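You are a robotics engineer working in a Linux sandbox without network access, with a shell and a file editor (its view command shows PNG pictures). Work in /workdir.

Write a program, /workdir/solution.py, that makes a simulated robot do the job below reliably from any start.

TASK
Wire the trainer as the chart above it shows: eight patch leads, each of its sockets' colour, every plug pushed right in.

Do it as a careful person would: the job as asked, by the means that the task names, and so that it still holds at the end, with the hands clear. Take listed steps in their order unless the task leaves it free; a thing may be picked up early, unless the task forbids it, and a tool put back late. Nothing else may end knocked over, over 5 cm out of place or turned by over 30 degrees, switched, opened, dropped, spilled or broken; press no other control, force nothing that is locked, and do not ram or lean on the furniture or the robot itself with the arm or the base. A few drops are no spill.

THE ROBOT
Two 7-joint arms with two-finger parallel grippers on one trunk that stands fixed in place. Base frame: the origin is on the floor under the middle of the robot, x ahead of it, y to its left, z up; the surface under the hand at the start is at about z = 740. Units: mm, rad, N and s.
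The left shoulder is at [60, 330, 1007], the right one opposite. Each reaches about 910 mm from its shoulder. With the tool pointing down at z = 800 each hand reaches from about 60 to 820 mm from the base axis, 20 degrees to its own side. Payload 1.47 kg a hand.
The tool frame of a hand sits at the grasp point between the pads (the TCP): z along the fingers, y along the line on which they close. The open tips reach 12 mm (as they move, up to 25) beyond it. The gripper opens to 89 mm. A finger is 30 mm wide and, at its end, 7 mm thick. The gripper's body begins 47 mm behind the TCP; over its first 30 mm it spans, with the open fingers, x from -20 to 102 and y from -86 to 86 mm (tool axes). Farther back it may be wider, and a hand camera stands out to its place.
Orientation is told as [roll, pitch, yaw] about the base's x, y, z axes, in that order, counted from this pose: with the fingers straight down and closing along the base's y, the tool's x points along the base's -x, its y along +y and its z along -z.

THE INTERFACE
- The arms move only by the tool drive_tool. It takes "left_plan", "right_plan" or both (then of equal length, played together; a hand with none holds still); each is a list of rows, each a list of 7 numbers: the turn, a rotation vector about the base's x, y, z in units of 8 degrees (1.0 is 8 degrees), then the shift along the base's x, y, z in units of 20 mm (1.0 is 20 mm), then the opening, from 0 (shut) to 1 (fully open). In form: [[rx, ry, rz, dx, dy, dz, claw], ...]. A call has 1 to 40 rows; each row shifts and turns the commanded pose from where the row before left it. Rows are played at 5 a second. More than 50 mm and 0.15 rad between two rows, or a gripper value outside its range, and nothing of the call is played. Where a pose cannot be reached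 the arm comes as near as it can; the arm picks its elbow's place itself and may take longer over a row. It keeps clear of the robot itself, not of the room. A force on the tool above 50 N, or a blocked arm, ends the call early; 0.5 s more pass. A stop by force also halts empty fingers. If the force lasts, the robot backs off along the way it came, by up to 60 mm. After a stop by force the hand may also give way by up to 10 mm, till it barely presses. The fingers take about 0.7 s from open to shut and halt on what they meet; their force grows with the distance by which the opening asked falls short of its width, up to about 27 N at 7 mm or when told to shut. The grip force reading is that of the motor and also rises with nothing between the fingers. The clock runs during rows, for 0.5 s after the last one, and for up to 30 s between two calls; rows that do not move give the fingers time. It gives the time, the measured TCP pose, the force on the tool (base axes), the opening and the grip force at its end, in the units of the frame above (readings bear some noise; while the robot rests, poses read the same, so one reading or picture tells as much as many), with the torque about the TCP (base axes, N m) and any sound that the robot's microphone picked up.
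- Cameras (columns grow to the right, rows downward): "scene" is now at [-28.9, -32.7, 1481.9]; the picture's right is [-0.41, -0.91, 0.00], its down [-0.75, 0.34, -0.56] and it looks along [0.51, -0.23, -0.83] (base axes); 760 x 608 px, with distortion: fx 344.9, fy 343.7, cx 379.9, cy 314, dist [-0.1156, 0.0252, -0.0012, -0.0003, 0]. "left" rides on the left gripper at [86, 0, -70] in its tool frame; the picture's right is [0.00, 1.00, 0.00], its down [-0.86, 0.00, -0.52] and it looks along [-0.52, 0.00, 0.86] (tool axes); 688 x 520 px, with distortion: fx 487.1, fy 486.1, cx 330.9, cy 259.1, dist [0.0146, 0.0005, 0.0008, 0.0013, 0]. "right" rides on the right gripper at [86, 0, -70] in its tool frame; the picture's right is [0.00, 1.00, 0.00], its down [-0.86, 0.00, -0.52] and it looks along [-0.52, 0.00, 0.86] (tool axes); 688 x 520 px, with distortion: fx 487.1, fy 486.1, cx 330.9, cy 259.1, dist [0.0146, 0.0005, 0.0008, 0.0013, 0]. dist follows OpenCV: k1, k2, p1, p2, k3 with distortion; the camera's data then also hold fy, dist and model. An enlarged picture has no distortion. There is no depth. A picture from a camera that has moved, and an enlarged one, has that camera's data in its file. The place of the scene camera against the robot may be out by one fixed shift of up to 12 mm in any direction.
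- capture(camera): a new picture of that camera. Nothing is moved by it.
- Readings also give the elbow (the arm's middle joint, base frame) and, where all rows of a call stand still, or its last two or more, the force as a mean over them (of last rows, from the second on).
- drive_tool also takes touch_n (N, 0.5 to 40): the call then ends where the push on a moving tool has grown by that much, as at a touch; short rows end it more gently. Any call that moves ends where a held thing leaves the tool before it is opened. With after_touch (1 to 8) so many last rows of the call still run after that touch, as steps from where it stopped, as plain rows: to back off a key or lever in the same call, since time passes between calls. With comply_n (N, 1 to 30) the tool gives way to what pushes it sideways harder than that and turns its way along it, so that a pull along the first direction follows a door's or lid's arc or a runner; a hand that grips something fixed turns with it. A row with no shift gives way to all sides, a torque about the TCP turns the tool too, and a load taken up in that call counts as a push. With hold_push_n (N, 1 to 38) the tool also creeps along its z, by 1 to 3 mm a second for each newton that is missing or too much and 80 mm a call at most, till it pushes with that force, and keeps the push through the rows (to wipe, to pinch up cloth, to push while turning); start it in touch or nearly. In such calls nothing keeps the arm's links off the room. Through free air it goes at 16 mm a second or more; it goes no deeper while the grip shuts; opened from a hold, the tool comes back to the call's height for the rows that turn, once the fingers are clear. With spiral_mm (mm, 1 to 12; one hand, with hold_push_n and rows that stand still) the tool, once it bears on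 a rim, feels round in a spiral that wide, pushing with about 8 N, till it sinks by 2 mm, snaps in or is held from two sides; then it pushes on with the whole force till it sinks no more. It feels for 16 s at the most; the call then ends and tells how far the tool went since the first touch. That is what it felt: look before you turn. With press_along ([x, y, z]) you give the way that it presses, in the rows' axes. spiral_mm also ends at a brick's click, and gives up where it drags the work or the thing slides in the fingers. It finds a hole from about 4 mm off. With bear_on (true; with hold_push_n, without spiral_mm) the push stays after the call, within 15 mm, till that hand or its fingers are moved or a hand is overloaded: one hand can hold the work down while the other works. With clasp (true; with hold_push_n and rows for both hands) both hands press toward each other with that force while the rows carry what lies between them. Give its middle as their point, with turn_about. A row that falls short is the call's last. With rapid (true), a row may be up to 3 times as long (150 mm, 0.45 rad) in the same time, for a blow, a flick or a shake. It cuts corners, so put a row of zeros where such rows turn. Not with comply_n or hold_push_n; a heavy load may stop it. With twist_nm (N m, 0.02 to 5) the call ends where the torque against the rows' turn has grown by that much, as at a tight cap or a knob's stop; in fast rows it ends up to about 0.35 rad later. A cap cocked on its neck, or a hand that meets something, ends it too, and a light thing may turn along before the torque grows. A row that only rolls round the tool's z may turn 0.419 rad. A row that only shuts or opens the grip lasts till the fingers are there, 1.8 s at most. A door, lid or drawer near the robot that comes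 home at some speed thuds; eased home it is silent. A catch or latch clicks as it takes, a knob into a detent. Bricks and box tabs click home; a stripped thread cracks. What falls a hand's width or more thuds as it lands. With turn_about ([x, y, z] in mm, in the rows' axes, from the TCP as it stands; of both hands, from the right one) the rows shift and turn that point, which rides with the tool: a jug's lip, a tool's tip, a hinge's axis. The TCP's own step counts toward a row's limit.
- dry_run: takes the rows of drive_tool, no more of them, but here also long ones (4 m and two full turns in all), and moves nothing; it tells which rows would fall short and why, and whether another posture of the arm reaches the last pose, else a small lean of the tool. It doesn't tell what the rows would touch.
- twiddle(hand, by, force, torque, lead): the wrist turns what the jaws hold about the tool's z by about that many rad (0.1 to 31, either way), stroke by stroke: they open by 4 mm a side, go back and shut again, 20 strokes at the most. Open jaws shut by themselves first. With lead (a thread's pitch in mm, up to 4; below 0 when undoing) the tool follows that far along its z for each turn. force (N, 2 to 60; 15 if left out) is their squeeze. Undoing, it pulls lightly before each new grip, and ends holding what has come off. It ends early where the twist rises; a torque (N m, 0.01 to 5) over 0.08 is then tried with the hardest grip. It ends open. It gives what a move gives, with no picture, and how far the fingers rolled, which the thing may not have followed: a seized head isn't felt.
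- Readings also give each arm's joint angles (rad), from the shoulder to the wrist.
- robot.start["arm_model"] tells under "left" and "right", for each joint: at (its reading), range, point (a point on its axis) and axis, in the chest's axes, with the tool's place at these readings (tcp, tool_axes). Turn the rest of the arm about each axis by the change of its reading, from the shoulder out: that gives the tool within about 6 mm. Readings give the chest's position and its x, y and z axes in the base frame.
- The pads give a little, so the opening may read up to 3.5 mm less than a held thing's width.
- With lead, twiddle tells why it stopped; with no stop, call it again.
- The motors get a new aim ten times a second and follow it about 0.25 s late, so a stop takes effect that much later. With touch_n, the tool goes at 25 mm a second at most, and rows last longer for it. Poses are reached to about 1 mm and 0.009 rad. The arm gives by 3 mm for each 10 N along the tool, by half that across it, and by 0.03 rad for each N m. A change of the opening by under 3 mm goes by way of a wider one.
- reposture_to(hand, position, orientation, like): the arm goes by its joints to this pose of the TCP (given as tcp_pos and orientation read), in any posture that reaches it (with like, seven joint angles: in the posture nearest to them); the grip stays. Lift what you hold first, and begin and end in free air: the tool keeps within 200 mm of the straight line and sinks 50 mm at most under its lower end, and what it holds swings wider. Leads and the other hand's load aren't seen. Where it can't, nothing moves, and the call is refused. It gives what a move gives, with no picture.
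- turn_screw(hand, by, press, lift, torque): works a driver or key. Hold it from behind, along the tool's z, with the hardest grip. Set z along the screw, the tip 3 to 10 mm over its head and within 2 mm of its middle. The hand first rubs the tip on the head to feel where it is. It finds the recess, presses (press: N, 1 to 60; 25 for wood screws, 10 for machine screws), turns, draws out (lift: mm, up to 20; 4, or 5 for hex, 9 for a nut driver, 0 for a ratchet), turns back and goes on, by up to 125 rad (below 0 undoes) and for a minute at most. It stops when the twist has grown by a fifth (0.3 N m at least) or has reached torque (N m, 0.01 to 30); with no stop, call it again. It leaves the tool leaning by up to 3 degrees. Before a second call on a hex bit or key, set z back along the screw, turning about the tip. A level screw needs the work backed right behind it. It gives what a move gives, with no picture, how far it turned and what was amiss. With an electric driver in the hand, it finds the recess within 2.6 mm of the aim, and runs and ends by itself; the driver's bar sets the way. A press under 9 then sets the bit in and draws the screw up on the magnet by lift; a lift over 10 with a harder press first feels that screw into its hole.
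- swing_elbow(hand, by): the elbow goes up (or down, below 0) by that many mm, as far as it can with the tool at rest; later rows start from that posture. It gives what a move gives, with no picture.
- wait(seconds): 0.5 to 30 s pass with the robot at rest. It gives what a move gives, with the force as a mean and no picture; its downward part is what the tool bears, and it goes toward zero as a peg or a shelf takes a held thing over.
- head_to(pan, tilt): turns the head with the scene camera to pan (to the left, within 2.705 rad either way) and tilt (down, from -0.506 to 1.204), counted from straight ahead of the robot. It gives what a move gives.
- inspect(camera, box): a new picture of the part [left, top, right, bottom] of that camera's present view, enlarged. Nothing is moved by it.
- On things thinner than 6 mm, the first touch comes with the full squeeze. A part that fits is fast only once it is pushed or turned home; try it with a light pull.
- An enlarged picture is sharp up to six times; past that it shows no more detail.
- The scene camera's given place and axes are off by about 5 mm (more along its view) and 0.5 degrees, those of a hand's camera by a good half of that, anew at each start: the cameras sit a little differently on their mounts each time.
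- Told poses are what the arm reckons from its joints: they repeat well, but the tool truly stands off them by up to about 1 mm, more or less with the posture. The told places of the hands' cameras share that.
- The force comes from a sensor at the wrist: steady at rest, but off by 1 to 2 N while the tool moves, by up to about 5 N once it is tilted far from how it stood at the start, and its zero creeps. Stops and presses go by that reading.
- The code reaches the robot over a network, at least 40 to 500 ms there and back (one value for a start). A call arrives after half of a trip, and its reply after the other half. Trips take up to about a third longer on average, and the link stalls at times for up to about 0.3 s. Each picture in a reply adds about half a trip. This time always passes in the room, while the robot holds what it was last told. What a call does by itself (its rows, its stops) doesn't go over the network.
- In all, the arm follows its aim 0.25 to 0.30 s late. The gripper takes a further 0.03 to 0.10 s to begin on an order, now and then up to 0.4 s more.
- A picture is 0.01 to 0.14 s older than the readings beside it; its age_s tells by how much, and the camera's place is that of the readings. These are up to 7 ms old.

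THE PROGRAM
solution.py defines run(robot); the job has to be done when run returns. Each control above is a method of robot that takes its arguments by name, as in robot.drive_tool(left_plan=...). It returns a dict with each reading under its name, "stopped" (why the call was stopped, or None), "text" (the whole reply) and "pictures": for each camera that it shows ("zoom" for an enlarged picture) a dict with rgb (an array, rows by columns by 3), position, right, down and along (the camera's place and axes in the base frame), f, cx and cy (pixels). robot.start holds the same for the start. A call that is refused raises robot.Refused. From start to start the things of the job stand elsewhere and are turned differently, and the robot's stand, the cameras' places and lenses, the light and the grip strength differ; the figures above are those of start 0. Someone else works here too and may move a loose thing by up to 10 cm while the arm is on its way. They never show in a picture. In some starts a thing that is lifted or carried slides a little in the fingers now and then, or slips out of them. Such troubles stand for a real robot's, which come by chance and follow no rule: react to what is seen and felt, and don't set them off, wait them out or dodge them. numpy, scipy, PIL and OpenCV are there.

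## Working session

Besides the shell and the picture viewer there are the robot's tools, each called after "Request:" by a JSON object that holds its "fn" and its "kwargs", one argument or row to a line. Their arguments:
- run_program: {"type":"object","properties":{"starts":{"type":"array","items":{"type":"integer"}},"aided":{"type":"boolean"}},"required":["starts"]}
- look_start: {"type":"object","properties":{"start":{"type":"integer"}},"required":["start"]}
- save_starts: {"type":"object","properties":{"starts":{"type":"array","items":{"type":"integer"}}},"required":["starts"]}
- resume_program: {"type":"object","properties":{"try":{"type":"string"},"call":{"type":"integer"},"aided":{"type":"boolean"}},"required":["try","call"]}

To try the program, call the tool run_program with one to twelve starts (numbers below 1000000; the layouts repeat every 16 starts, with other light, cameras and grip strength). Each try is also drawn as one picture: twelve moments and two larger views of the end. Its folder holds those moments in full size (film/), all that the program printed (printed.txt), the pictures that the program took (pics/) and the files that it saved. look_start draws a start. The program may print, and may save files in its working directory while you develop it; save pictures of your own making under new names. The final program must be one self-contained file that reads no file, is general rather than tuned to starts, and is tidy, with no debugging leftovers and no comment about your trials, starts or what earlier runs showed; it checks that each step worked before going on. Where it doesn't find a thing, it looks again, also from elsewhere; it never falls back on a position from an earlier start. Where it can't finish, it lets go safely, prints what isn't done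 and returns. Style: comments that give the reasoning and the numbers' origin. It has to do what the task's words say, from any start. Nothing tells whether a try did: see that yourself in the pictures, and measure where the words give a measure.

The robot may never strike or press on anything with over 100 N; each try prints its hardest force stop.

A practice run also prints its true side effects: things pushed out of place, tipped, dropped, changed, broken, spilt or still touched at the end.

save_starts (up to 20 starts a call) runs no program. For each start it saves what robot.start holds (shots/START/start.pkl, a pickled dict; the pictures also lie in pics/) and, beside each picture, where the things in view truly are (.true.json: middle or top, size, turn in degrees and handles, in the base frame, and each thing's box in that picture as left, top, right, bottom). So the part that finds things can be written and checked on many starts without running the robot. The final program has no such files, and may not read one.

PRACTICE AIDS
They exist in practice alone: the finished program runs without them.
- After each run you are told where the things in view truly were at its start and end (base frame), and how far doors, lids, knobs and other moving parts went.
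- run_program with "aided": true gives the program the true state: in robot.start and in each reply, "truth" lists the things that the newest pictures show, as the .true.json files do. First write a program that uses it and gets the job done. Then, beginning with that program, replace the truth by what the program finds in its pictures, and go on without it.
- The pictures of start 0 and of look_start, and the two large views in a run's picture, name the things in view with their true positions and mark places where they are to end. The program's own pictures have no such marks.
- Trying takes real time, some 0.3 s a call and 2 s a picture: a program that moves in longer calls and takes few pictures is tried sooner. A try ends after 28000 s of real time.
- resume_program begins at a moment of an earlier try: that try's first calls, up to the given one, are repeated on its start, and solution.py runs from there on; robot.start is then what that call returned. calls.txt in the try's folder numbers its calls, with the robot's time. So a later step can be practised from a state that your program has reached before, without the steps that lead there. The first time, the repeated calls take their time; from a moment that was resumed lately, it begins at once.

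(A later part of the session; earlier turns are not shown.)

```bash
cd /workdir && sed -n 341,660p src/60_job.py; cat dev/devlib.py dev/e10.py dev/sum.sh build.sh
```

```text
        return None

    def seat(self, way, hop):
        """Push a plug whose pin has found the socket right in. False if it won't go.

        The last 5 mm take about 10 N and end with a snap. But the arm yields sideways as it pushes,
        which may wedge the pin; so the fingers let go, take a fresh hold and push again, till the
        plug has snapped in and goes no further."""
        rig, hand = self.rig, way.hand
        snapped, depth = rig.heard("snap"), self.tip(way)[0]
        for push in (20.0, 24.0, 26.0, 28.0, 30.0):
            rig.drive(hand, [way.pose(self.held, -depth - 16, *hop)], 9, touch_n=push)
            DEV_log("push", rig.heard("snap"), self.tip(way), "F", np.array([-way.out, way.back, way.aside]) @ rig.force(hand))  # DEV
            snapped, before, depth = snapped or rig.heard("snap"), depth, self.tip(way)[0]
            rig.grip(hand, RELEASE)
            DEV_truth(self, way)  # DEV
            if depth - before < 1.0 and (snapped or depth > PIN_LEN):
                return True
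            self.go(hand, [way.pose(self.held, -depth, *hop)], 20)
            rig.grip(hand, 0)
            self.check_hold(hand)
        return snapped

    def insert(self, way):
        """From the standoff: put the held plug right in and let go."""
        rig, hand = self.rig, way.hand
        for hops in ([(1.8, 0), (-1.8, 0), (0, 1.8), (0, -1.8)], [(1.6, 1.6), (-1.6, -1.6), (1.6, -1.6), (-1.6, 1.6)],
                     [(3.5, 0), (-3.5, 0), (0, 3.5), (0, -3.5)]):
            self.line_up(way)
            hop = self.probe(way, [(0, 0)] + hops)
            if hop and self.seat(way, hop):
                break
            self.go(hand, [way.pose(self.held, 9, *(hop or hops[-1]))], 25)
        else:
            raise Setback("the pin didn't go into socket %d" % way.socket)
        if rig.claw[hand] == 0:
            rig.grip(hand, RELEASE)
        self.plugged.add(way.socket)
        seen, clear = way.way_out(rig.aim[hand])
        self.go(hand, [seen], 90)
        rig.look(hand)  # DEV
        self.go(hand, [clear], 130, opening=OPEN)

    # ---- a lead's first end ----

    def lanes(self, socket, colour, litter):
        """Where the free plug of a lead for this socket may be laid, as (cost, plug), best first:
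        on bare bench in front of the trainer and along it, pointing away from the socket."""
        bench, room, same, options = self.bench, litter.room(), litter.room([colour]), {}
        loops = bench.local(np.array(self.rig.loops).reshape(-1, 3))
        for x, toward, lean, far in itertools.product((-135, -155, -175, -195), (1, -1), (0, 15), (70, 100, 130, 160)):
            pin = turn(UP, toward * lean) @ [0, toward, 0]
            tail = np.array([x, SOCKETS[socket, 1] + toward * far, BODY_R])
            plug = Plug(colour, bench.point(tail + PLUG_LEN * pin), bench.way(pin))
            body, dragged = (litter.index(bench, plug.at(np.arange(a, b, 8))) for a, b in ((-16, 70), (-PIN_LEN - DRAG, -16)))
            hand_room = np.linalg.norm(tail + np.outer([0, -50, -100], pin)[:, None] + 60 * UP - loops, axis=2).min(initial=200)
            cost = (max(0, 42 - room[body].min()) / 5 + max(0, 20 - room[dragged].min()) / 12
                    + max(0, 60 - same[body].min()) / 30 + max(0, 110 - hand_room) / 30
                    + abs(far - 140) / 40 + abs(x + 170) / 50
                    + max(0, BENCH_FRONT + 60 - (tail + (58 + DRAG) * pin)[0]) / 15)
            options.setdefault((toward, far, x < -165), []).append((cost, plug))
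        # Of lanes that are much the same to the arm, only the best is kept.
        return sorted((min(alike, key=lambda o: o[0]) for alike in options.values()), key=lambda o: o[0])

    def plan_laying(self, plan, lift, way, seconds, colour, litter):
        """Carry on a plan that ends with the lead hanging from the hand: lay its free plug where it
        can be taken to the second socket, and go into the first. Returns the best Laying, or None."""
        bench, best = self.bench, None
        x, y, _ = bench.local(plan.pose[0])
        # The hanging plug is lower than the trainer, so it goes round the corner.
        round_corner = [shifted(plan.pose, bench.way([-150 - x, 0, 0]))] if x > -110 else []
        plan = self.rig.extend(plan, round_corner)
        for cost, free in self.lanes(way.socket, colour, litter):
            if best and cost > best.cost - 0.5 or plan.cost == np.inf:
                break
            cost += min(8, *(self.plan_carrying(free, second, way.socket).cost + (second.hand != way.hand) for second in seconds)) / 3
            for heading in (90, 45, 0, 135):
                pin = bench.way(turn(UP, -SIDE[way.hand] * heading)[:, 0])
                lay = laying_poses(bench, free, pin) + [hanging_pose(bench, way.ready(free), pin, READY)]
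                whole = self.rig.link(self.rig.extend(plan, lay), way.plan, free.at(PLUG_LEN))
                if whole.cost < 9 and (best is None or cost + whole.cost / 2 < best.cost):
                    best = Laying(cost + whole.cost / 2, whole, lift, round_corner + lay[:1], lay[1:], free)
                if whole.cost < 1.5:
                    break
        return best

    def plan_lead(self, plug, way, seconds):
        """The Laying for the lead of a lying plug, or None."""
        bench = self.bench
        # Lifted from straight above, the other plug leaves the bench without a swing. Where the
        # reach is too short for that, the hand keeps nearer to the robot.
        mate = (self.litter.joined(bench, plug)[1] + [plug])[0]
        for inward in (0, 70, 140):
            below = mate.face - bench.way([inward, 0, 0])
            lift = [shifted(grasp_pose(plug, bench), 50 * UP)] + [
                hanging_pose(bench, below, plug.pin, HANG + h) for h in (-80, 30)]
            plan = self.plan_taking(way.hand, plug, lambda grasp: lift)
            if plan.cost < 6:
                return self.plan_laying(plan, lift, way, seconds, plug.colour, self.litter.without(bench, plug))
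        return None

    def lay_and_insert(self, laying, way):
        """With a plug in the hand: lift its lead, lay the other plug down and put this one in."""
        hand = way.hand
        self.go(hand, laying.lift, 140, gently=True)
        self.go(hand, laying.over, 150, gently=True)
        self.laid[way.socket] = laying.free
        self.go(hand, laying.lay, 110)
        self.rig.swivel(way.plan, laying.free.at(PLUG_LEN))
        self.insert(way)

    def loose_plugs(self, hand, colour, socket):
        """The plugs of a colour that belong to no plugged lead, in one part of the bench after another."""
        side = SIDE[hand]
        spots = [(-40, 290 * side), (60, 330 * side), (-150, 330 * side), (-130, 0), (-60, 520 * side), (-110, -230 * side)]
        if socket in self.laid:         # a lead was on its way there
            spots.insert(0, (-130, SOCKETS[socket, 1]))
        for spot in spots:
            self.begin(hand)
            found = [p for p in self.survey(hand, spot)[1] if p.colour == colour and p.outline > 0.62 and not any(
                np.linalg.norm(p.face - free.face) < 30 for s, free in self.laid.items() if s in self.plugged)]
            if found:
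                yield found

    def first_end(self, lower, upper):
        colour = self.colours[lower]
        way = self.ways_in(lower, HANDS[int(SOCKETS[lower, 1] < 0)])[0]
        seconds = self.ways_in(upper, way.hand)

        def trouble(plug):
            # A lead whose plugs are both free lies on top. Those near the sockets go first,
            # as that clears the strip where free plugs are laid.
            x, y = self.bench.local(plug.face)[:2]
            return (min(plug.crowding, 100) / 10 + 6 * (1 - plug.outline) + 4 * self.failures(plug)
                    + sum(min(p.crowding, 60) / 25 for p in self.litter.joined(self.bench, plug)[1][:1])
                    + abs(y) / 200 + max(0, x + 100) / 100)

        for found in self.loose_plugs(way.hand, colour, lower):
            best = (np.inf, None, None)
            for plug in sorted(found, key=trouble):
                if plug.crowding <= CROWDED and self.failures(plug) < 2 and trouble(plug) < best[0] - 1:
                    laying = self.plan_lead(plug, way, seconds)
                    if laying and trouble(plug) + laying.cost / 2 < best[0]:
                        best = (trouble(plug) + laying.cost / 2, plug, laying)
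            _, plug, laying = best
            if laying:
                DEV_log("lay", self.bench.local(plug.face), round(laying.cost, 1), self.bench.local(laying.free.face), laying.free.pin)  # DEV
                self.take(plug, laying.plan, 1.5 * CROWDED)
                self.litter = self.litter.without(self.bench, plug)
                self.lay_and_insert(laying, way)
                return
            if self.bring_out(sorted(found, key=trouble), way, seconds):
                raise Setback("a lead had to be moved first")
        raise Setback("no %s lead could be taken" % colour)

    def bring_out(self, plugs, way, seconds):
        """None of these plugs can be taken as it lies: move one, or the lead that lies on it."""
        def moved(plug, least):
            return self.failures(plug) < 3 and any(self.move_plug(
                hand, plug, self.spots_near(hand, plug.face, least), lambda place: plug not in plugs or self.plan_lead(place, way, seconds))
                for hand in self.at_work())

        if any(plug.crowding <= CROWDED and moved(plug, 80) for plug in plugs):
            return True
        near = self.litter.index(self.bench, np.array([
            p.at(np.arange(10, 40, 3))[:, None] + np.arange(-20, 21, 3)[:, None] * np.cross(UP, p.pin) for p in plugs]))
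        for other in sorted(self.litter.plugs, key=lambda p: p.crowding):
            if other.crowding <= CROWDED and other not in plugs and self.litter.joined(self.bench, other)[0][near].any() \
                    and moved(other, 170):
                return True
        return any(plug.crowding > CROWDED and moved(plug, 80) for plug in plugs)

    # ---- a lead's second end ----

    def free_plug(self, anchor):
        """The loose end of the lead that is in a socket, or None. Other plugs of its colour may lie
        near it: it is the one that wasn't there before, and to which the colour runs on from the socket."""
        expected, before = self.laid[anchor], list(self.litter.plugs)
        seated = Plug(expected.colour, self.bench.point(SOCKETS[anchor]), self.bench.way(-FACE_N))
        middle = self.bench.local((seated.at(PLUG_LEN) + 2 * expected.face) / 3)[:2]
        for spot, distance, tilts in ((middle, 350, (10, 25)), (middle, 440, (30, 15)), ((-110, SOCKETS[anchor, 1]), 470, (10, 25))):
            view, found = self.survey(self.at_work()[0], spot, distance, tilts=tilts)
            found = [p for p in found if p.colour == seated.colour and p.outline > 0.5
                     and np.linalg.norm(p.at(PLUG_LEN) - seated.at(PLUG_LEN)) < CORD_LEN + 10]
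            signs = [tied + all(np.linalg.norm(p.face - q.face) > 12 or p.pin @ q.pin < 0.9
                                for q in before if q.colour == p.colour)
                     for p, tied in zip(found, tied_to(view, seated, found))]
            DEV_log("free plug signs", signs)  # DEV
            if any(signs):
                return min((p for p, n in zip(found, signs) if n == max(signs)),
                           key=lambda p: np.linalg.norm(p.face - expected.face) + 100 * (1 - p.outline))
        return None

    def tail(self, socket):
        return self.bench.point(SOCKETS[socket] + PLUG_LEN * FACE_N)

    def carrying_poses(self, plug, way):
        return [shifted(grasp_pose(plug, self.bench), 40 * UP), hanging_pose(self.bench, way.ready(plug), plug.pin, READY)]

    def plan_carrying(self, plug, way, anchor):
        """A plan for taking the free plug of the lead in socket `anchor` to another socket."""
        plan = self.plan_taking(way.hand, plug, lambda grasp: self.carrying_poses(plug, way))
        return self.rig.link(plan, way.plan, self.tail(anchor))

    def lay_again(self, anchor, seconds):
        """The free plug can't be taken: pull the other one out, lift the lead and lay it anew."""
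        rig, bench, held = self.rig, self.bench, usual_hold(self.colours[anchor])
        litter = self.litter.without(bench, self.laid[anchor])
        for way, heading in itertools.product(self.ways_in(anchor, HANDS[int(SOCKETS[anchor, 1] < 0)]), (90, 45, 0)):
            standoff, seated, seen, clear = way.in_and_out(held)
            level, top = (hanging_pose(bench, way.ready(self.laid[anchor]), bench.way(turn(UP, -SIDE[way.hand] * heading)[:, 0]), height)
                          for height in (READY, HANG + 30))
            laying = self.plan_laying(rig.plan(way.hand, [level, top]), [top], way, seconds, held.colour, litter)
            if laying:
                plan = rig.link(rig.plan(way.hand, [clear, seen, seated, standoff, way.entry()], keep=30), laying.plan, level[0])
                if plan.cost < 9:
                    DEV_log("lay again", round(laying.cost, 1), self.bench.local(laying.free.face), laying.free.pin)  # DEV
                    self.unplug(way, plan)
                    self.litter = litter
                    self.go(way.hand, [standoff, way.entry()], 100)
                    rig.swivel(laying.plan, level[0])
                    self.lay_and_insert(laying, way)
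                    return
        raise Setback("the lead in socket %d can't be laid again" % anchor)

    def grip_seated(self, way, plan):
        """Take hold of the plug that is in a socket."""
        rig, hand = self.rig, way.hand
        self.begin(hand)
        self.held = usual_hold(self.colours[way.socket])
        way.hole = self.near.get(hand, self.bench).point(SOCKETS[way.socket])
        seated = way.pose(self.held, -PIN_LEN)
        rig.grip(hand, RELEASE + 3)
        if not rig.travel(hand, plan.first, plan.costs):
            raise Setback("no way to socket %d" % way.socket)
        self.go(hand, way.way_out(seated)[:1], 100)
        self.go(hand, [seated], 25, touch_n=6.0)
        rig.grip(hand, 0)
        if not self.holding(hand):
            rig.grip(hand, RELEASE)
            self.plugged.discard(way.socket)
            raise Setback("there is no plug in socket %d" % way.socket)

    def unplug(self, way, plan):
        self.grip_seated(way, plan)
        self.go(way.hand, [way.pose(self.held, 12)], 20)
        self.check_hold(way.hand)
        self.plugged.discard(way.socket)

    def second_end(self, anchor, socket):
        plug = self.free_plug(anchor)
        options = self.ways_in(socket, self.at_work()[0])
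        if plug:
            DEV_log("free plug", self.bench.local(plug.face), plug.pin, "planned", self.bench.local(self.laid[anchor].face), self.laid[anchor].pin)  # DEV
            self.laid[anchor] = plug
        if plug and plug.crowding < 2.5 * CROWDED and self.failures(plug) < 2:
            try:
                for way in options:
                    plan = self.plan_carrying(plug, way, anchor)
                    if plan.cost < 9:
                        self.take(plug, plan, 2 * CROWDED)
                        self.go(way.hand, self.carrying_poses(plug, way), 140)
                        self.rig.swivel(way.plan, self.tail(anchor))
                        self.insert(way)
                        return
                for way, hand in itertools.product(options, self.at_work()):
                    place = self.move_plug(hand, plug, self.spots_below(anchor), lambda p: self.plan_carrying(p, way, anchor).cost < 6)
                    if place:
                        self.laid[anchor] = place
                        raise Setback("the free plug had to be turned first")
            finally:
                self.litter = self.litter.without(self.bench, plug)
        self.lay_again(anchor, options)

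    # ---- the whole job ----

    def get_clear(self, lower):
        """After a setback: put down what is held, and take the fingers out of the leads."""
        rig = self.rig
        for hand in set(HANDS) - rig.parked:
            if self.holding(hand):
                self.laid[lower] = self.set_aside(hand, lower)
            pose = rig.pose(hand)
            if self.bench.gap(pose[0]) < 70:
                rig.drive(hand, [shifted(pose, -50 * pose[1][:, 2] + 10 * UP), shifted(pose, -60 * pose[1][:, 2] + 60 * UP)], 80)

    def wire(self, upper, lower):
        for _ in range(10):
            try:
                if lower not in self.plugged:
                    self.first_end(lower, upper)
                elif upper not in self.plugged:
                    self.second_end(lower, upper)
                else:
                    break
            except Setback as setback:
                DEV_log("SETBACK", setback)  # DEV
                self.get_clear(lower)
        if {upper, lower} <= self.plugged:
            del self.laid[lower]
            self.rig.loops.append(self.bench.point((SOCKETS[upper] + SOCKETS[lower]) / 2 + [-85, 0, 25]))

    def run(self):
        self.find_bench()
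        self.learn_chart()
        self.begin("left")
        self.survey("left", (-80, 230))
        # Each hand fills its half of the lower row from the middle outward, so that it always
        # comes in over empty sockets.
        for upper, lower in sorted(self.pairs, key=lambda p: (SOCKETS[p[1], 1] > 0, abs(SOCKETS[p[1], 1]))):
            DEV_log("=== lead", upper, lower)  # DEV
            self.wire(upper, lower)
            DEV_shot(self)  # DEV
        for hand in HANDS:
            self.park(hand)
        DEV_shot(self)  # DEV


def run(robot):
    Job(robot).run()
import time, pickle
np.set_printoptions(precision=2, suppress=True, linewidth=170)
DEV = {"t": time.time(), "t0": time.time(), "n": 0, "verbose": True}
def DEV_log(*a):
    with open(DEV.get("file", "log.txt"), "a") as f: print(f"[{DEV['n']} {DEV.get('clock', 0):.0f}s {time.time()-DEV['t0']:.0f}r]", *a, file=f)
def DEV_call(rig, name, args, reply):
    DEV["n"] += 1; DEV["name"]=name; t = time.time(); c = rig.now.get("clock", 0)
    if reply.get("pictures"):
        keep = {k: v for k, v in rig.now.items() if k not in ("pictures", "arm_model", "text")}
        keep["pictures"] = {k: {**p, "rgb": cv2.imencode(".jpg", p["rgb"][..., ::-1], [1, 97, cv2.IMWRITE_JPEG_SAMPLING_FACTOR, cv2.IMWRITE_JPEG_SAMPLING_FACTOR_444])[1]} for k, p in reply["pictures"].items()}
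        keep["mounts"] = {h: (m.eye, m.axes) for h, m in getattr(rig, "mounts", {}).items()}
        b = getattr(rig, "bench", None); keep["bench"] = b and (b.origin, b.yaw)
        pickle.dump(keep, open(f"c{DEV['n']:04d}.pkl", "wb"))
    if DEV["verbose"] or reply.get("stopped"):
        h = args.get("hand") or ("left" if "left_plan" in args else "right" if "right_plan" in args else None)
        if h: DEV_log("   ", name, h, f"{c-DEV.get('clock',0):.1f}s {t-DEV['t']:.1f}r", rig.pose(h)[0], "F", rig.force(h), "w", rig.width(h), "q", rig.joints(h), (reply.get("stopped") or "").replace("the force on the tool changed by as much as was asked; the commanded pose now lies on the row's line, as far along as the tool got","TOUCH")[:300],
            [l for l in reply.get("text","").splitlines() if not l.startswith(("left_","right_","chest","head ","clock","truth","stopped"))] or "")
    DEV["t"] = t; DEV["clock"] = c
def DEV_err(rig,hand):
    p,a=rig.pose(hand); q,b=rig.aim[hand]
    with open("err.txt","a") as f: print(DEV['n'],DEV['name'],*(p-q).round(2),round(np.degrees(angle_between(a,b)),2),round(float(np.linalg.norm(rig.force(hand))),1),int(bool(rig.now.get("stopped"))),file=f)
def DEV_shot(job):
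    rig=job.rig
    if "box" not in DEV:
        v=View(rig.picture("scene")); uv=v.project(job.bench.point([[x,y,z] for x,z in ((-260,0),(70,180)) for y in (-330,330)]))
        DEV["box"]=[*np.maximum(uv.min(0),0),*np.minimum(uv.max(0),v.size)]
    rig.zoom(DEV["box"]); DEV_log("shot")
def DEV_truth(job,way):
    if "truth" not in job.rig.robot.start or not DEV.get("truth"): return
    r=job.rig.robot.capture(camera=way.hand); hole=job.bench.point(SOCKETS[way.socket])
    t=[x for x in r.get("truth",[]) if x["name"].endswith("plug") and np.linalg.norm(np.array(x["centre"])-hole)<30]
    DEV_log("truth",way.socket,[(x["centre"],x.get("foot_top_z"),x.get("tilt")) for x in t])
DEV["truth"]=True
#!/bin/bash
# sum.sh run start [pattern]
grep -v -e "     reposture_to" -e "     drive_tool" /workdir/runs/$(printf %03d $1)_start$2/log.txt | grep -E "${3:-.}" | cut -c1-${4:-190}
#!/bin/bash
# build.sh [extra files]: dev build with logging
cd /workdir; cat src/*.py dev/devlib.py "$@" > solution.py
```

```bash
cd /workdir && ./build.sh dev/e10.py && python -c "import solution"
```

```text
(no output)
```

Request:
{"fn": "run_program", "kwargs": {
  "starts": [4,12,13,14],
  "aided": true
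}}

```text
start 4: the program ran to its end; ended at 1066 s after 668 calls; force stops 0; side effects: none; picture: runs/014_start4/film.png
truly, at the start (base frame, mm): red patch lead middle [469.0, 352.0, 745.0]; red plug middle [443.0, 263.0, 746.0], turned -18.0 degrees; red plug middle [468.0, 250.0, 746.0], turned -21.0 degrees; blue patch lead middle [628.0, 492.0, 743.0]; blue plug middle [583.0, 401.0, 746.0], turned -16.0 degrees; blue plug middle [619.0, 391.0, 746.0], turned -16.0 degrees; yellow patch lead middle [343.0, 355.0, 743.0]; yellow plug middle [344.0, 254.0, 746.0], turned 11.0 degrees; yellow plug middle [381.0, 261.0, 746.0], turned 11.0 degrees; yellow patch lead middle [533.0, -272.0, 743.0]; yellow plug middle [504.0, -175.0, 746.0], turned 6.0 degrees; yellow plug middle [542.0, -171.0, 746.0], turned 6.0 degrees; yellow patch lead middle [414.0, 440.0, 743.0]; yellow plug middle [418.0, 339.0, 746.0], turned 13.0 degrees; yellow plug middle [455.0, 348.0, 746.0], turned 13.0 degrees; green patch lead middle [442.0, -129.0, 748.0]
truly, at the end (base frame, mm): red patch lead middle [485.0, 210.0, 871.0]; red plug middle [518.0, 215.0, 808.0], turned 98.0 degrees; red plug middle [578.0, 257.0, 867.0], turned 97.0 degrees; blue patch lead middle [485.0, 209.0, 859.0]; blue plug middle [518.0, 257.0, 808.0], turned 98.0 degrees; blue plug middle [578.0, 215.0, 868.0], turned 136.0 degrees; yellow patch lead middle [483.0, 175.0, 857.0]; yellow plug middle [578.0, 173.0, 868.0], turned -46.0 degrees; yellow plug middle [518.0, 131.0, 807.0], turned 98.0 degrees; yellow patch lead middle [509.0, 82.0, 858.0]; yellow plug middle [518.0, 47.0, 808.0], turned 115.0 degrees; yellow plug middle [578.0, 131.0, 868.0], turned 166.0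 degrees; yellow patch lead middle [485.0, 105.0, 868.0]; yellow plug middle [518.0, 173.0, 807.0], turned 98.0 degrees; yellow plug middle [578.0, 89.0, 868.0], turned 97.0 degrees; green patch lead middle [511.0, 21.0, 832.0]

start 12: the program ran to its end; ended at 1563 s after 941 calls; force stops 1, the hardest at 50 N; side effects: none; picture: runs/014_start12/film.png
truly, at the start (base frame, mm): red patch lead middle [554.0, 348.0, 743.0]; red plug middle [535.0, 249.0, 746.0], turned -1.0 degrees; red plug middle [573.0, 249.0, 746.0], turned -1.0 degrees; blue patch lead middle [769.0, 314.0, 743.0]; blue plug middle [805.0, 220.0, 746.0], turned 32.0 degrees; blue plug middle [837.0, 240.0, 746.0], turned 32.0 degrees; yellow patch lead middle [464.0, 285.0, 743.0]; yellow plug middle [434.0, 188.0, 746.0], turned -6.0 degrees; yellow plug middle [472.0, 184.0, 746.0], turned -6.0 degrees; yellow patch lead middle [572.0, -266.0, 745.0]; yellow plug middle [542.0, -169.0, 746.0], turned 3.0 degrees; yellow plug middle [580.0, -167.0, 746.0], turned 3.0 degrees; yellow patch lead middle [625.0, 332.0, 743.0]; yellow plug middle [625.0, 230.0, 746.0], turned 11.0 degrees; yellow plug middle [662.0, 238.0, 746.0], turned 11.0 degrees; green patch lead middle [576.0, -379.0, 743.0]
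truly, at the end (base frame, mm): red patch lead middle [602.0, 125.0, 833.0]; red plug middle [618.0, 115.0, 808.0], turned 96.0 degrees; red plug middle [678.0, 157.0, 868.0], turned -78.0 degrees; blue patch lead middle [590.0, 99.0, 872.0]; blue plug middle [678.0, 115.0, 868.0], turned -11.0 degrees; blue plug middle [618.0, 157.0, 808.0], turned 15.0 degrees; yellow patch lead middle [611.0, 45.0, 826.0]; yellow plug middle [678.0, 73.0, 867.0], turned -79.0 degrees; yellow plug middle [618.0, 31.0, 808.0], turned 98.0 degrees; yellow patch lead middle [562.0, -60.0, 783.0]; yellow plug middle [618.0, -53.0, 808.0], turned 115.0 degrees; yellow plug middle [478.0, -155.0, 746.0], turned 126.0 degrees; yellow patch lead middle [599.0, 30.0, 865.0]; yellow plug middle [616.0, 73.0, 810.0], turned 98.0 degrees; yellow plug middle [678.0, -11.0, 868.0], turned 151.0 degrees; green patch lead middle [586.0, -36.0, 859.0]

start 13: the program crashed; ended at 938 s after 551 calls; force stops 0; side effects: none; picture: runs/014_start13/film.png
truly, at the start (base frame, mm): red patch lead middle [458.0, 539.0, 745.0]; red plug middle [421.0, 443.0, 746.0], turned -6.0 degrees; red plug middle [459.0, 439.0, 746.0], turned -6.0 degrees; blue patch lead middle [609.0, 690.0, 743.0]; blue plug middle [599.0, 589.0, 746.0], turned 5.0 degrees; blue plug middle [637.0, 593.0, 746.0], turned 5.0 degrees; yellow patch lead middle [388.0, 627.0, 743.0]; yellow plug middle [392.0, 526.0, 746.0], turned 13.0 degrees; yellow plug middle [429.0, 535.0, 746.0], turned 13.0 degrees; yellow patch lead middle [445.0, 99.0, 745.0]; yellow plug middle [403.0, 190.0, 746.0], turned 13.0 degrees; yellow plug middle [440.0, 198.0, 746.0], turned 13.0 degrees; yellow patch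 lead middle [531.0, 620.0, 743.0]; yellow plug middle [516.0, 520.0, 746.0], turned 3.0 degrees; yellow plug middle [554.0, 521.0, 746.0], turned 3.0 degrees; green patch lead middle [522.0, 2.0, 743.0]
truly, at the end (base frame, mm): red patch lead middle [460.0, 538.0, 745.0]; red plug middle [421.0, 443.0, 746.0], turned -10.0 degrees; red plug middle [459.0, 439.0, 746.0], turned -6.0 degrees; blue patch lead middle [609.0, 690.0, 743.0]; blue plug middle [599.0, 589.0, 746.0], turned 5.0 degrees; blue plug middle [637.0, 593.0, 746.0], turned 5.0 degrees; yellow patch lead middle [494.0, 374.0, 844.0]; yellow plug middle [518.0, 331.0, 808.0], turned 98.0 degrees; yellow plug middle [578.0, 373.0, 867.0], turned 97.0 degrees; yellow patch lead middle [499.0, 326.0, 844.0]; yellow plug middle [578.0, 331.0, 867.0], turned 16.0 degrees; yellow plug middle [518.0, 247.0, 808.0], turned 115.0 degrees; yellow patch lead middle [413.0, 397.0, 775.0]; yellow plug middle [490.0, 380.0, 799.0], turned -1.0 degrees; yellow plug middle [417.0, 527.0, 746.0], turned 170.0 degrees; green patch lead middle [484.0, 256.0, 877.0]
Traceback (most recent call last):
  File "solution.py", line 1798, in wire
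    self.second_end(lower, upper)
    ~~~~~~~~~~~~~~~^^^^^^^^^^^^^^
  File "solution.py", line 1778, in second_end
    self.lay_again(anchor, options)
    ~~~~~~~~~~~~~~^^^^^^^^^^^^^^^^^
  File "solution.py", line 1725, in lay_again
    self.go(way.hand, [standoff, way.entry()], 100)
    ~~~~~~~^^^^^^^^^^^^^^^^^^^^^^^^^^^^^^^^^^^^^^^^
  File "solution.py", line 1288, in go
    raise Setback("the %s hand fell short of its pose" % hand)
<run_path>.Setback: the left hand fell short of its pose

During handling of the above exception, another exception occurred:

Traceback (most recent call last):
  File "solution.py", line 1825, in run
    Job(robot).run()
    ~~~~~~~~~~~~~~^^
  File "solution.py", line 1817, in run
    self.wire(upper, lower)
    ~~~~~~~~~^^^^^^^^^^^^^^
  File "solution.py", line 1803, in wire
    self.get_clear(lower)
    ~~~~~~~~~~~~~~^^^^^^^
  File "solution.py", line 1787, in get_clear
    self.laid[lower] = self.set_aside(hand, lower)
                       ~~~~~~~~~~~~~~^^^^^^^^^^^^^
  File "solution.py", line 1428, in set_aside
    self.go(hand, poses, 100)
    ~~~~~~~^^^^^^^^^^^^^^^^^^
  File "solution.py", line 1285, in go
    raise Setback("the %s hand was stopped: %s" % (hand, rig.now["stopped"]))
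<run_path>.Setback: the left hand was stopped: stopped in row 5 (left hand): the held thing left the tool; the commanded pose is now the measured one

start 14: the program ran to its end; ended at 1607 s after 930 calls; force stops 1, the hardest at 69 N; side effects: none; picture: runs/014_start14/film.png
truly, at the start (base frame, mm): red patch lead middle [274.0, 150.0, 743.0]; red plug middle [326.0, 66.0, 746.0], turned 39.0 degrees; red plug middle [355.0, 89.0, 746.0], turned 39.0 degrees; blue patch lead middle [544.0, 298.0, 743.0]; blue plug middle [530.0, 197.0, 746.0], turned 2.0 degrees; blue plug middle [567.0, 199.0, 746.0], turned 2.0 degrees; yellow patch lead middle [289.0, 306.0, 743.0]; yellow plug middle [271.0, 206.0, 746.0], turned 1.0 degrees; yellow plug middle [309.0, 206.0, 746.0], turned 1.0 degrees; yellow patch lead middle [354.0, -367.0, 743.0]; yellow plug middle [333.0, -268.0, 746.0], turned 1.0 degrees; yellow plug middle [371.0, -267.0, 746.0], turned 1.0 degrees; yellow patch lead middle [397.0, 269.0, 743.0]; yellow plug middle [402.0, 168.0, 746.0], turned 14.0 degrees; yellow plug middle [439.0, 177.0, 746.0], turned 14.0 degrees; green patch lead middle [356.0, -443.0, 744.0]
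truly, at the end (base frame, mm): red patch lead middle [265.0, 151.0, 743.0]; red plug middle [325.0, 65.0, 746.0], turned 39.0 degrees; red plug middle [327.0, 88.0, 746.0], turned 23.0 degrees; blue patch lead middle [382.0, 6.0, 877.0]; blue plug middle [418.0, 57.0, 807.0], turned 92.0 degrees; blue plug middle [478.0, 15.0, 867.0], turned 103.0 degrees; yellow patch lead middle [278.0, -4.0, 779.0]; yellow plug middle [173.0, 15.0, 661.0], turned 161.0 degrees; yellow plug middle [418.0, -27.0, 807.0], turned 91.0 degrees; yellow patch lead middle [378.0, -114.0, 885.0]; yellow plug middle [418.0, -153.0, 807.0], turned 115.0 degrees; yellow plug middle [478.0, -111.0, 867.0], turned 135.0 degrees; yellow patch lead middle [394.0, -25.0, 870.0]; yellow plug middle [418.0, -69.0, 808.0], turned 91.0 degrees; yellow plug middle [478.0, -27.0, 868.0], turned -165.0 degrees; green patch lead middle [385.0, -143.0, 874.0]
```

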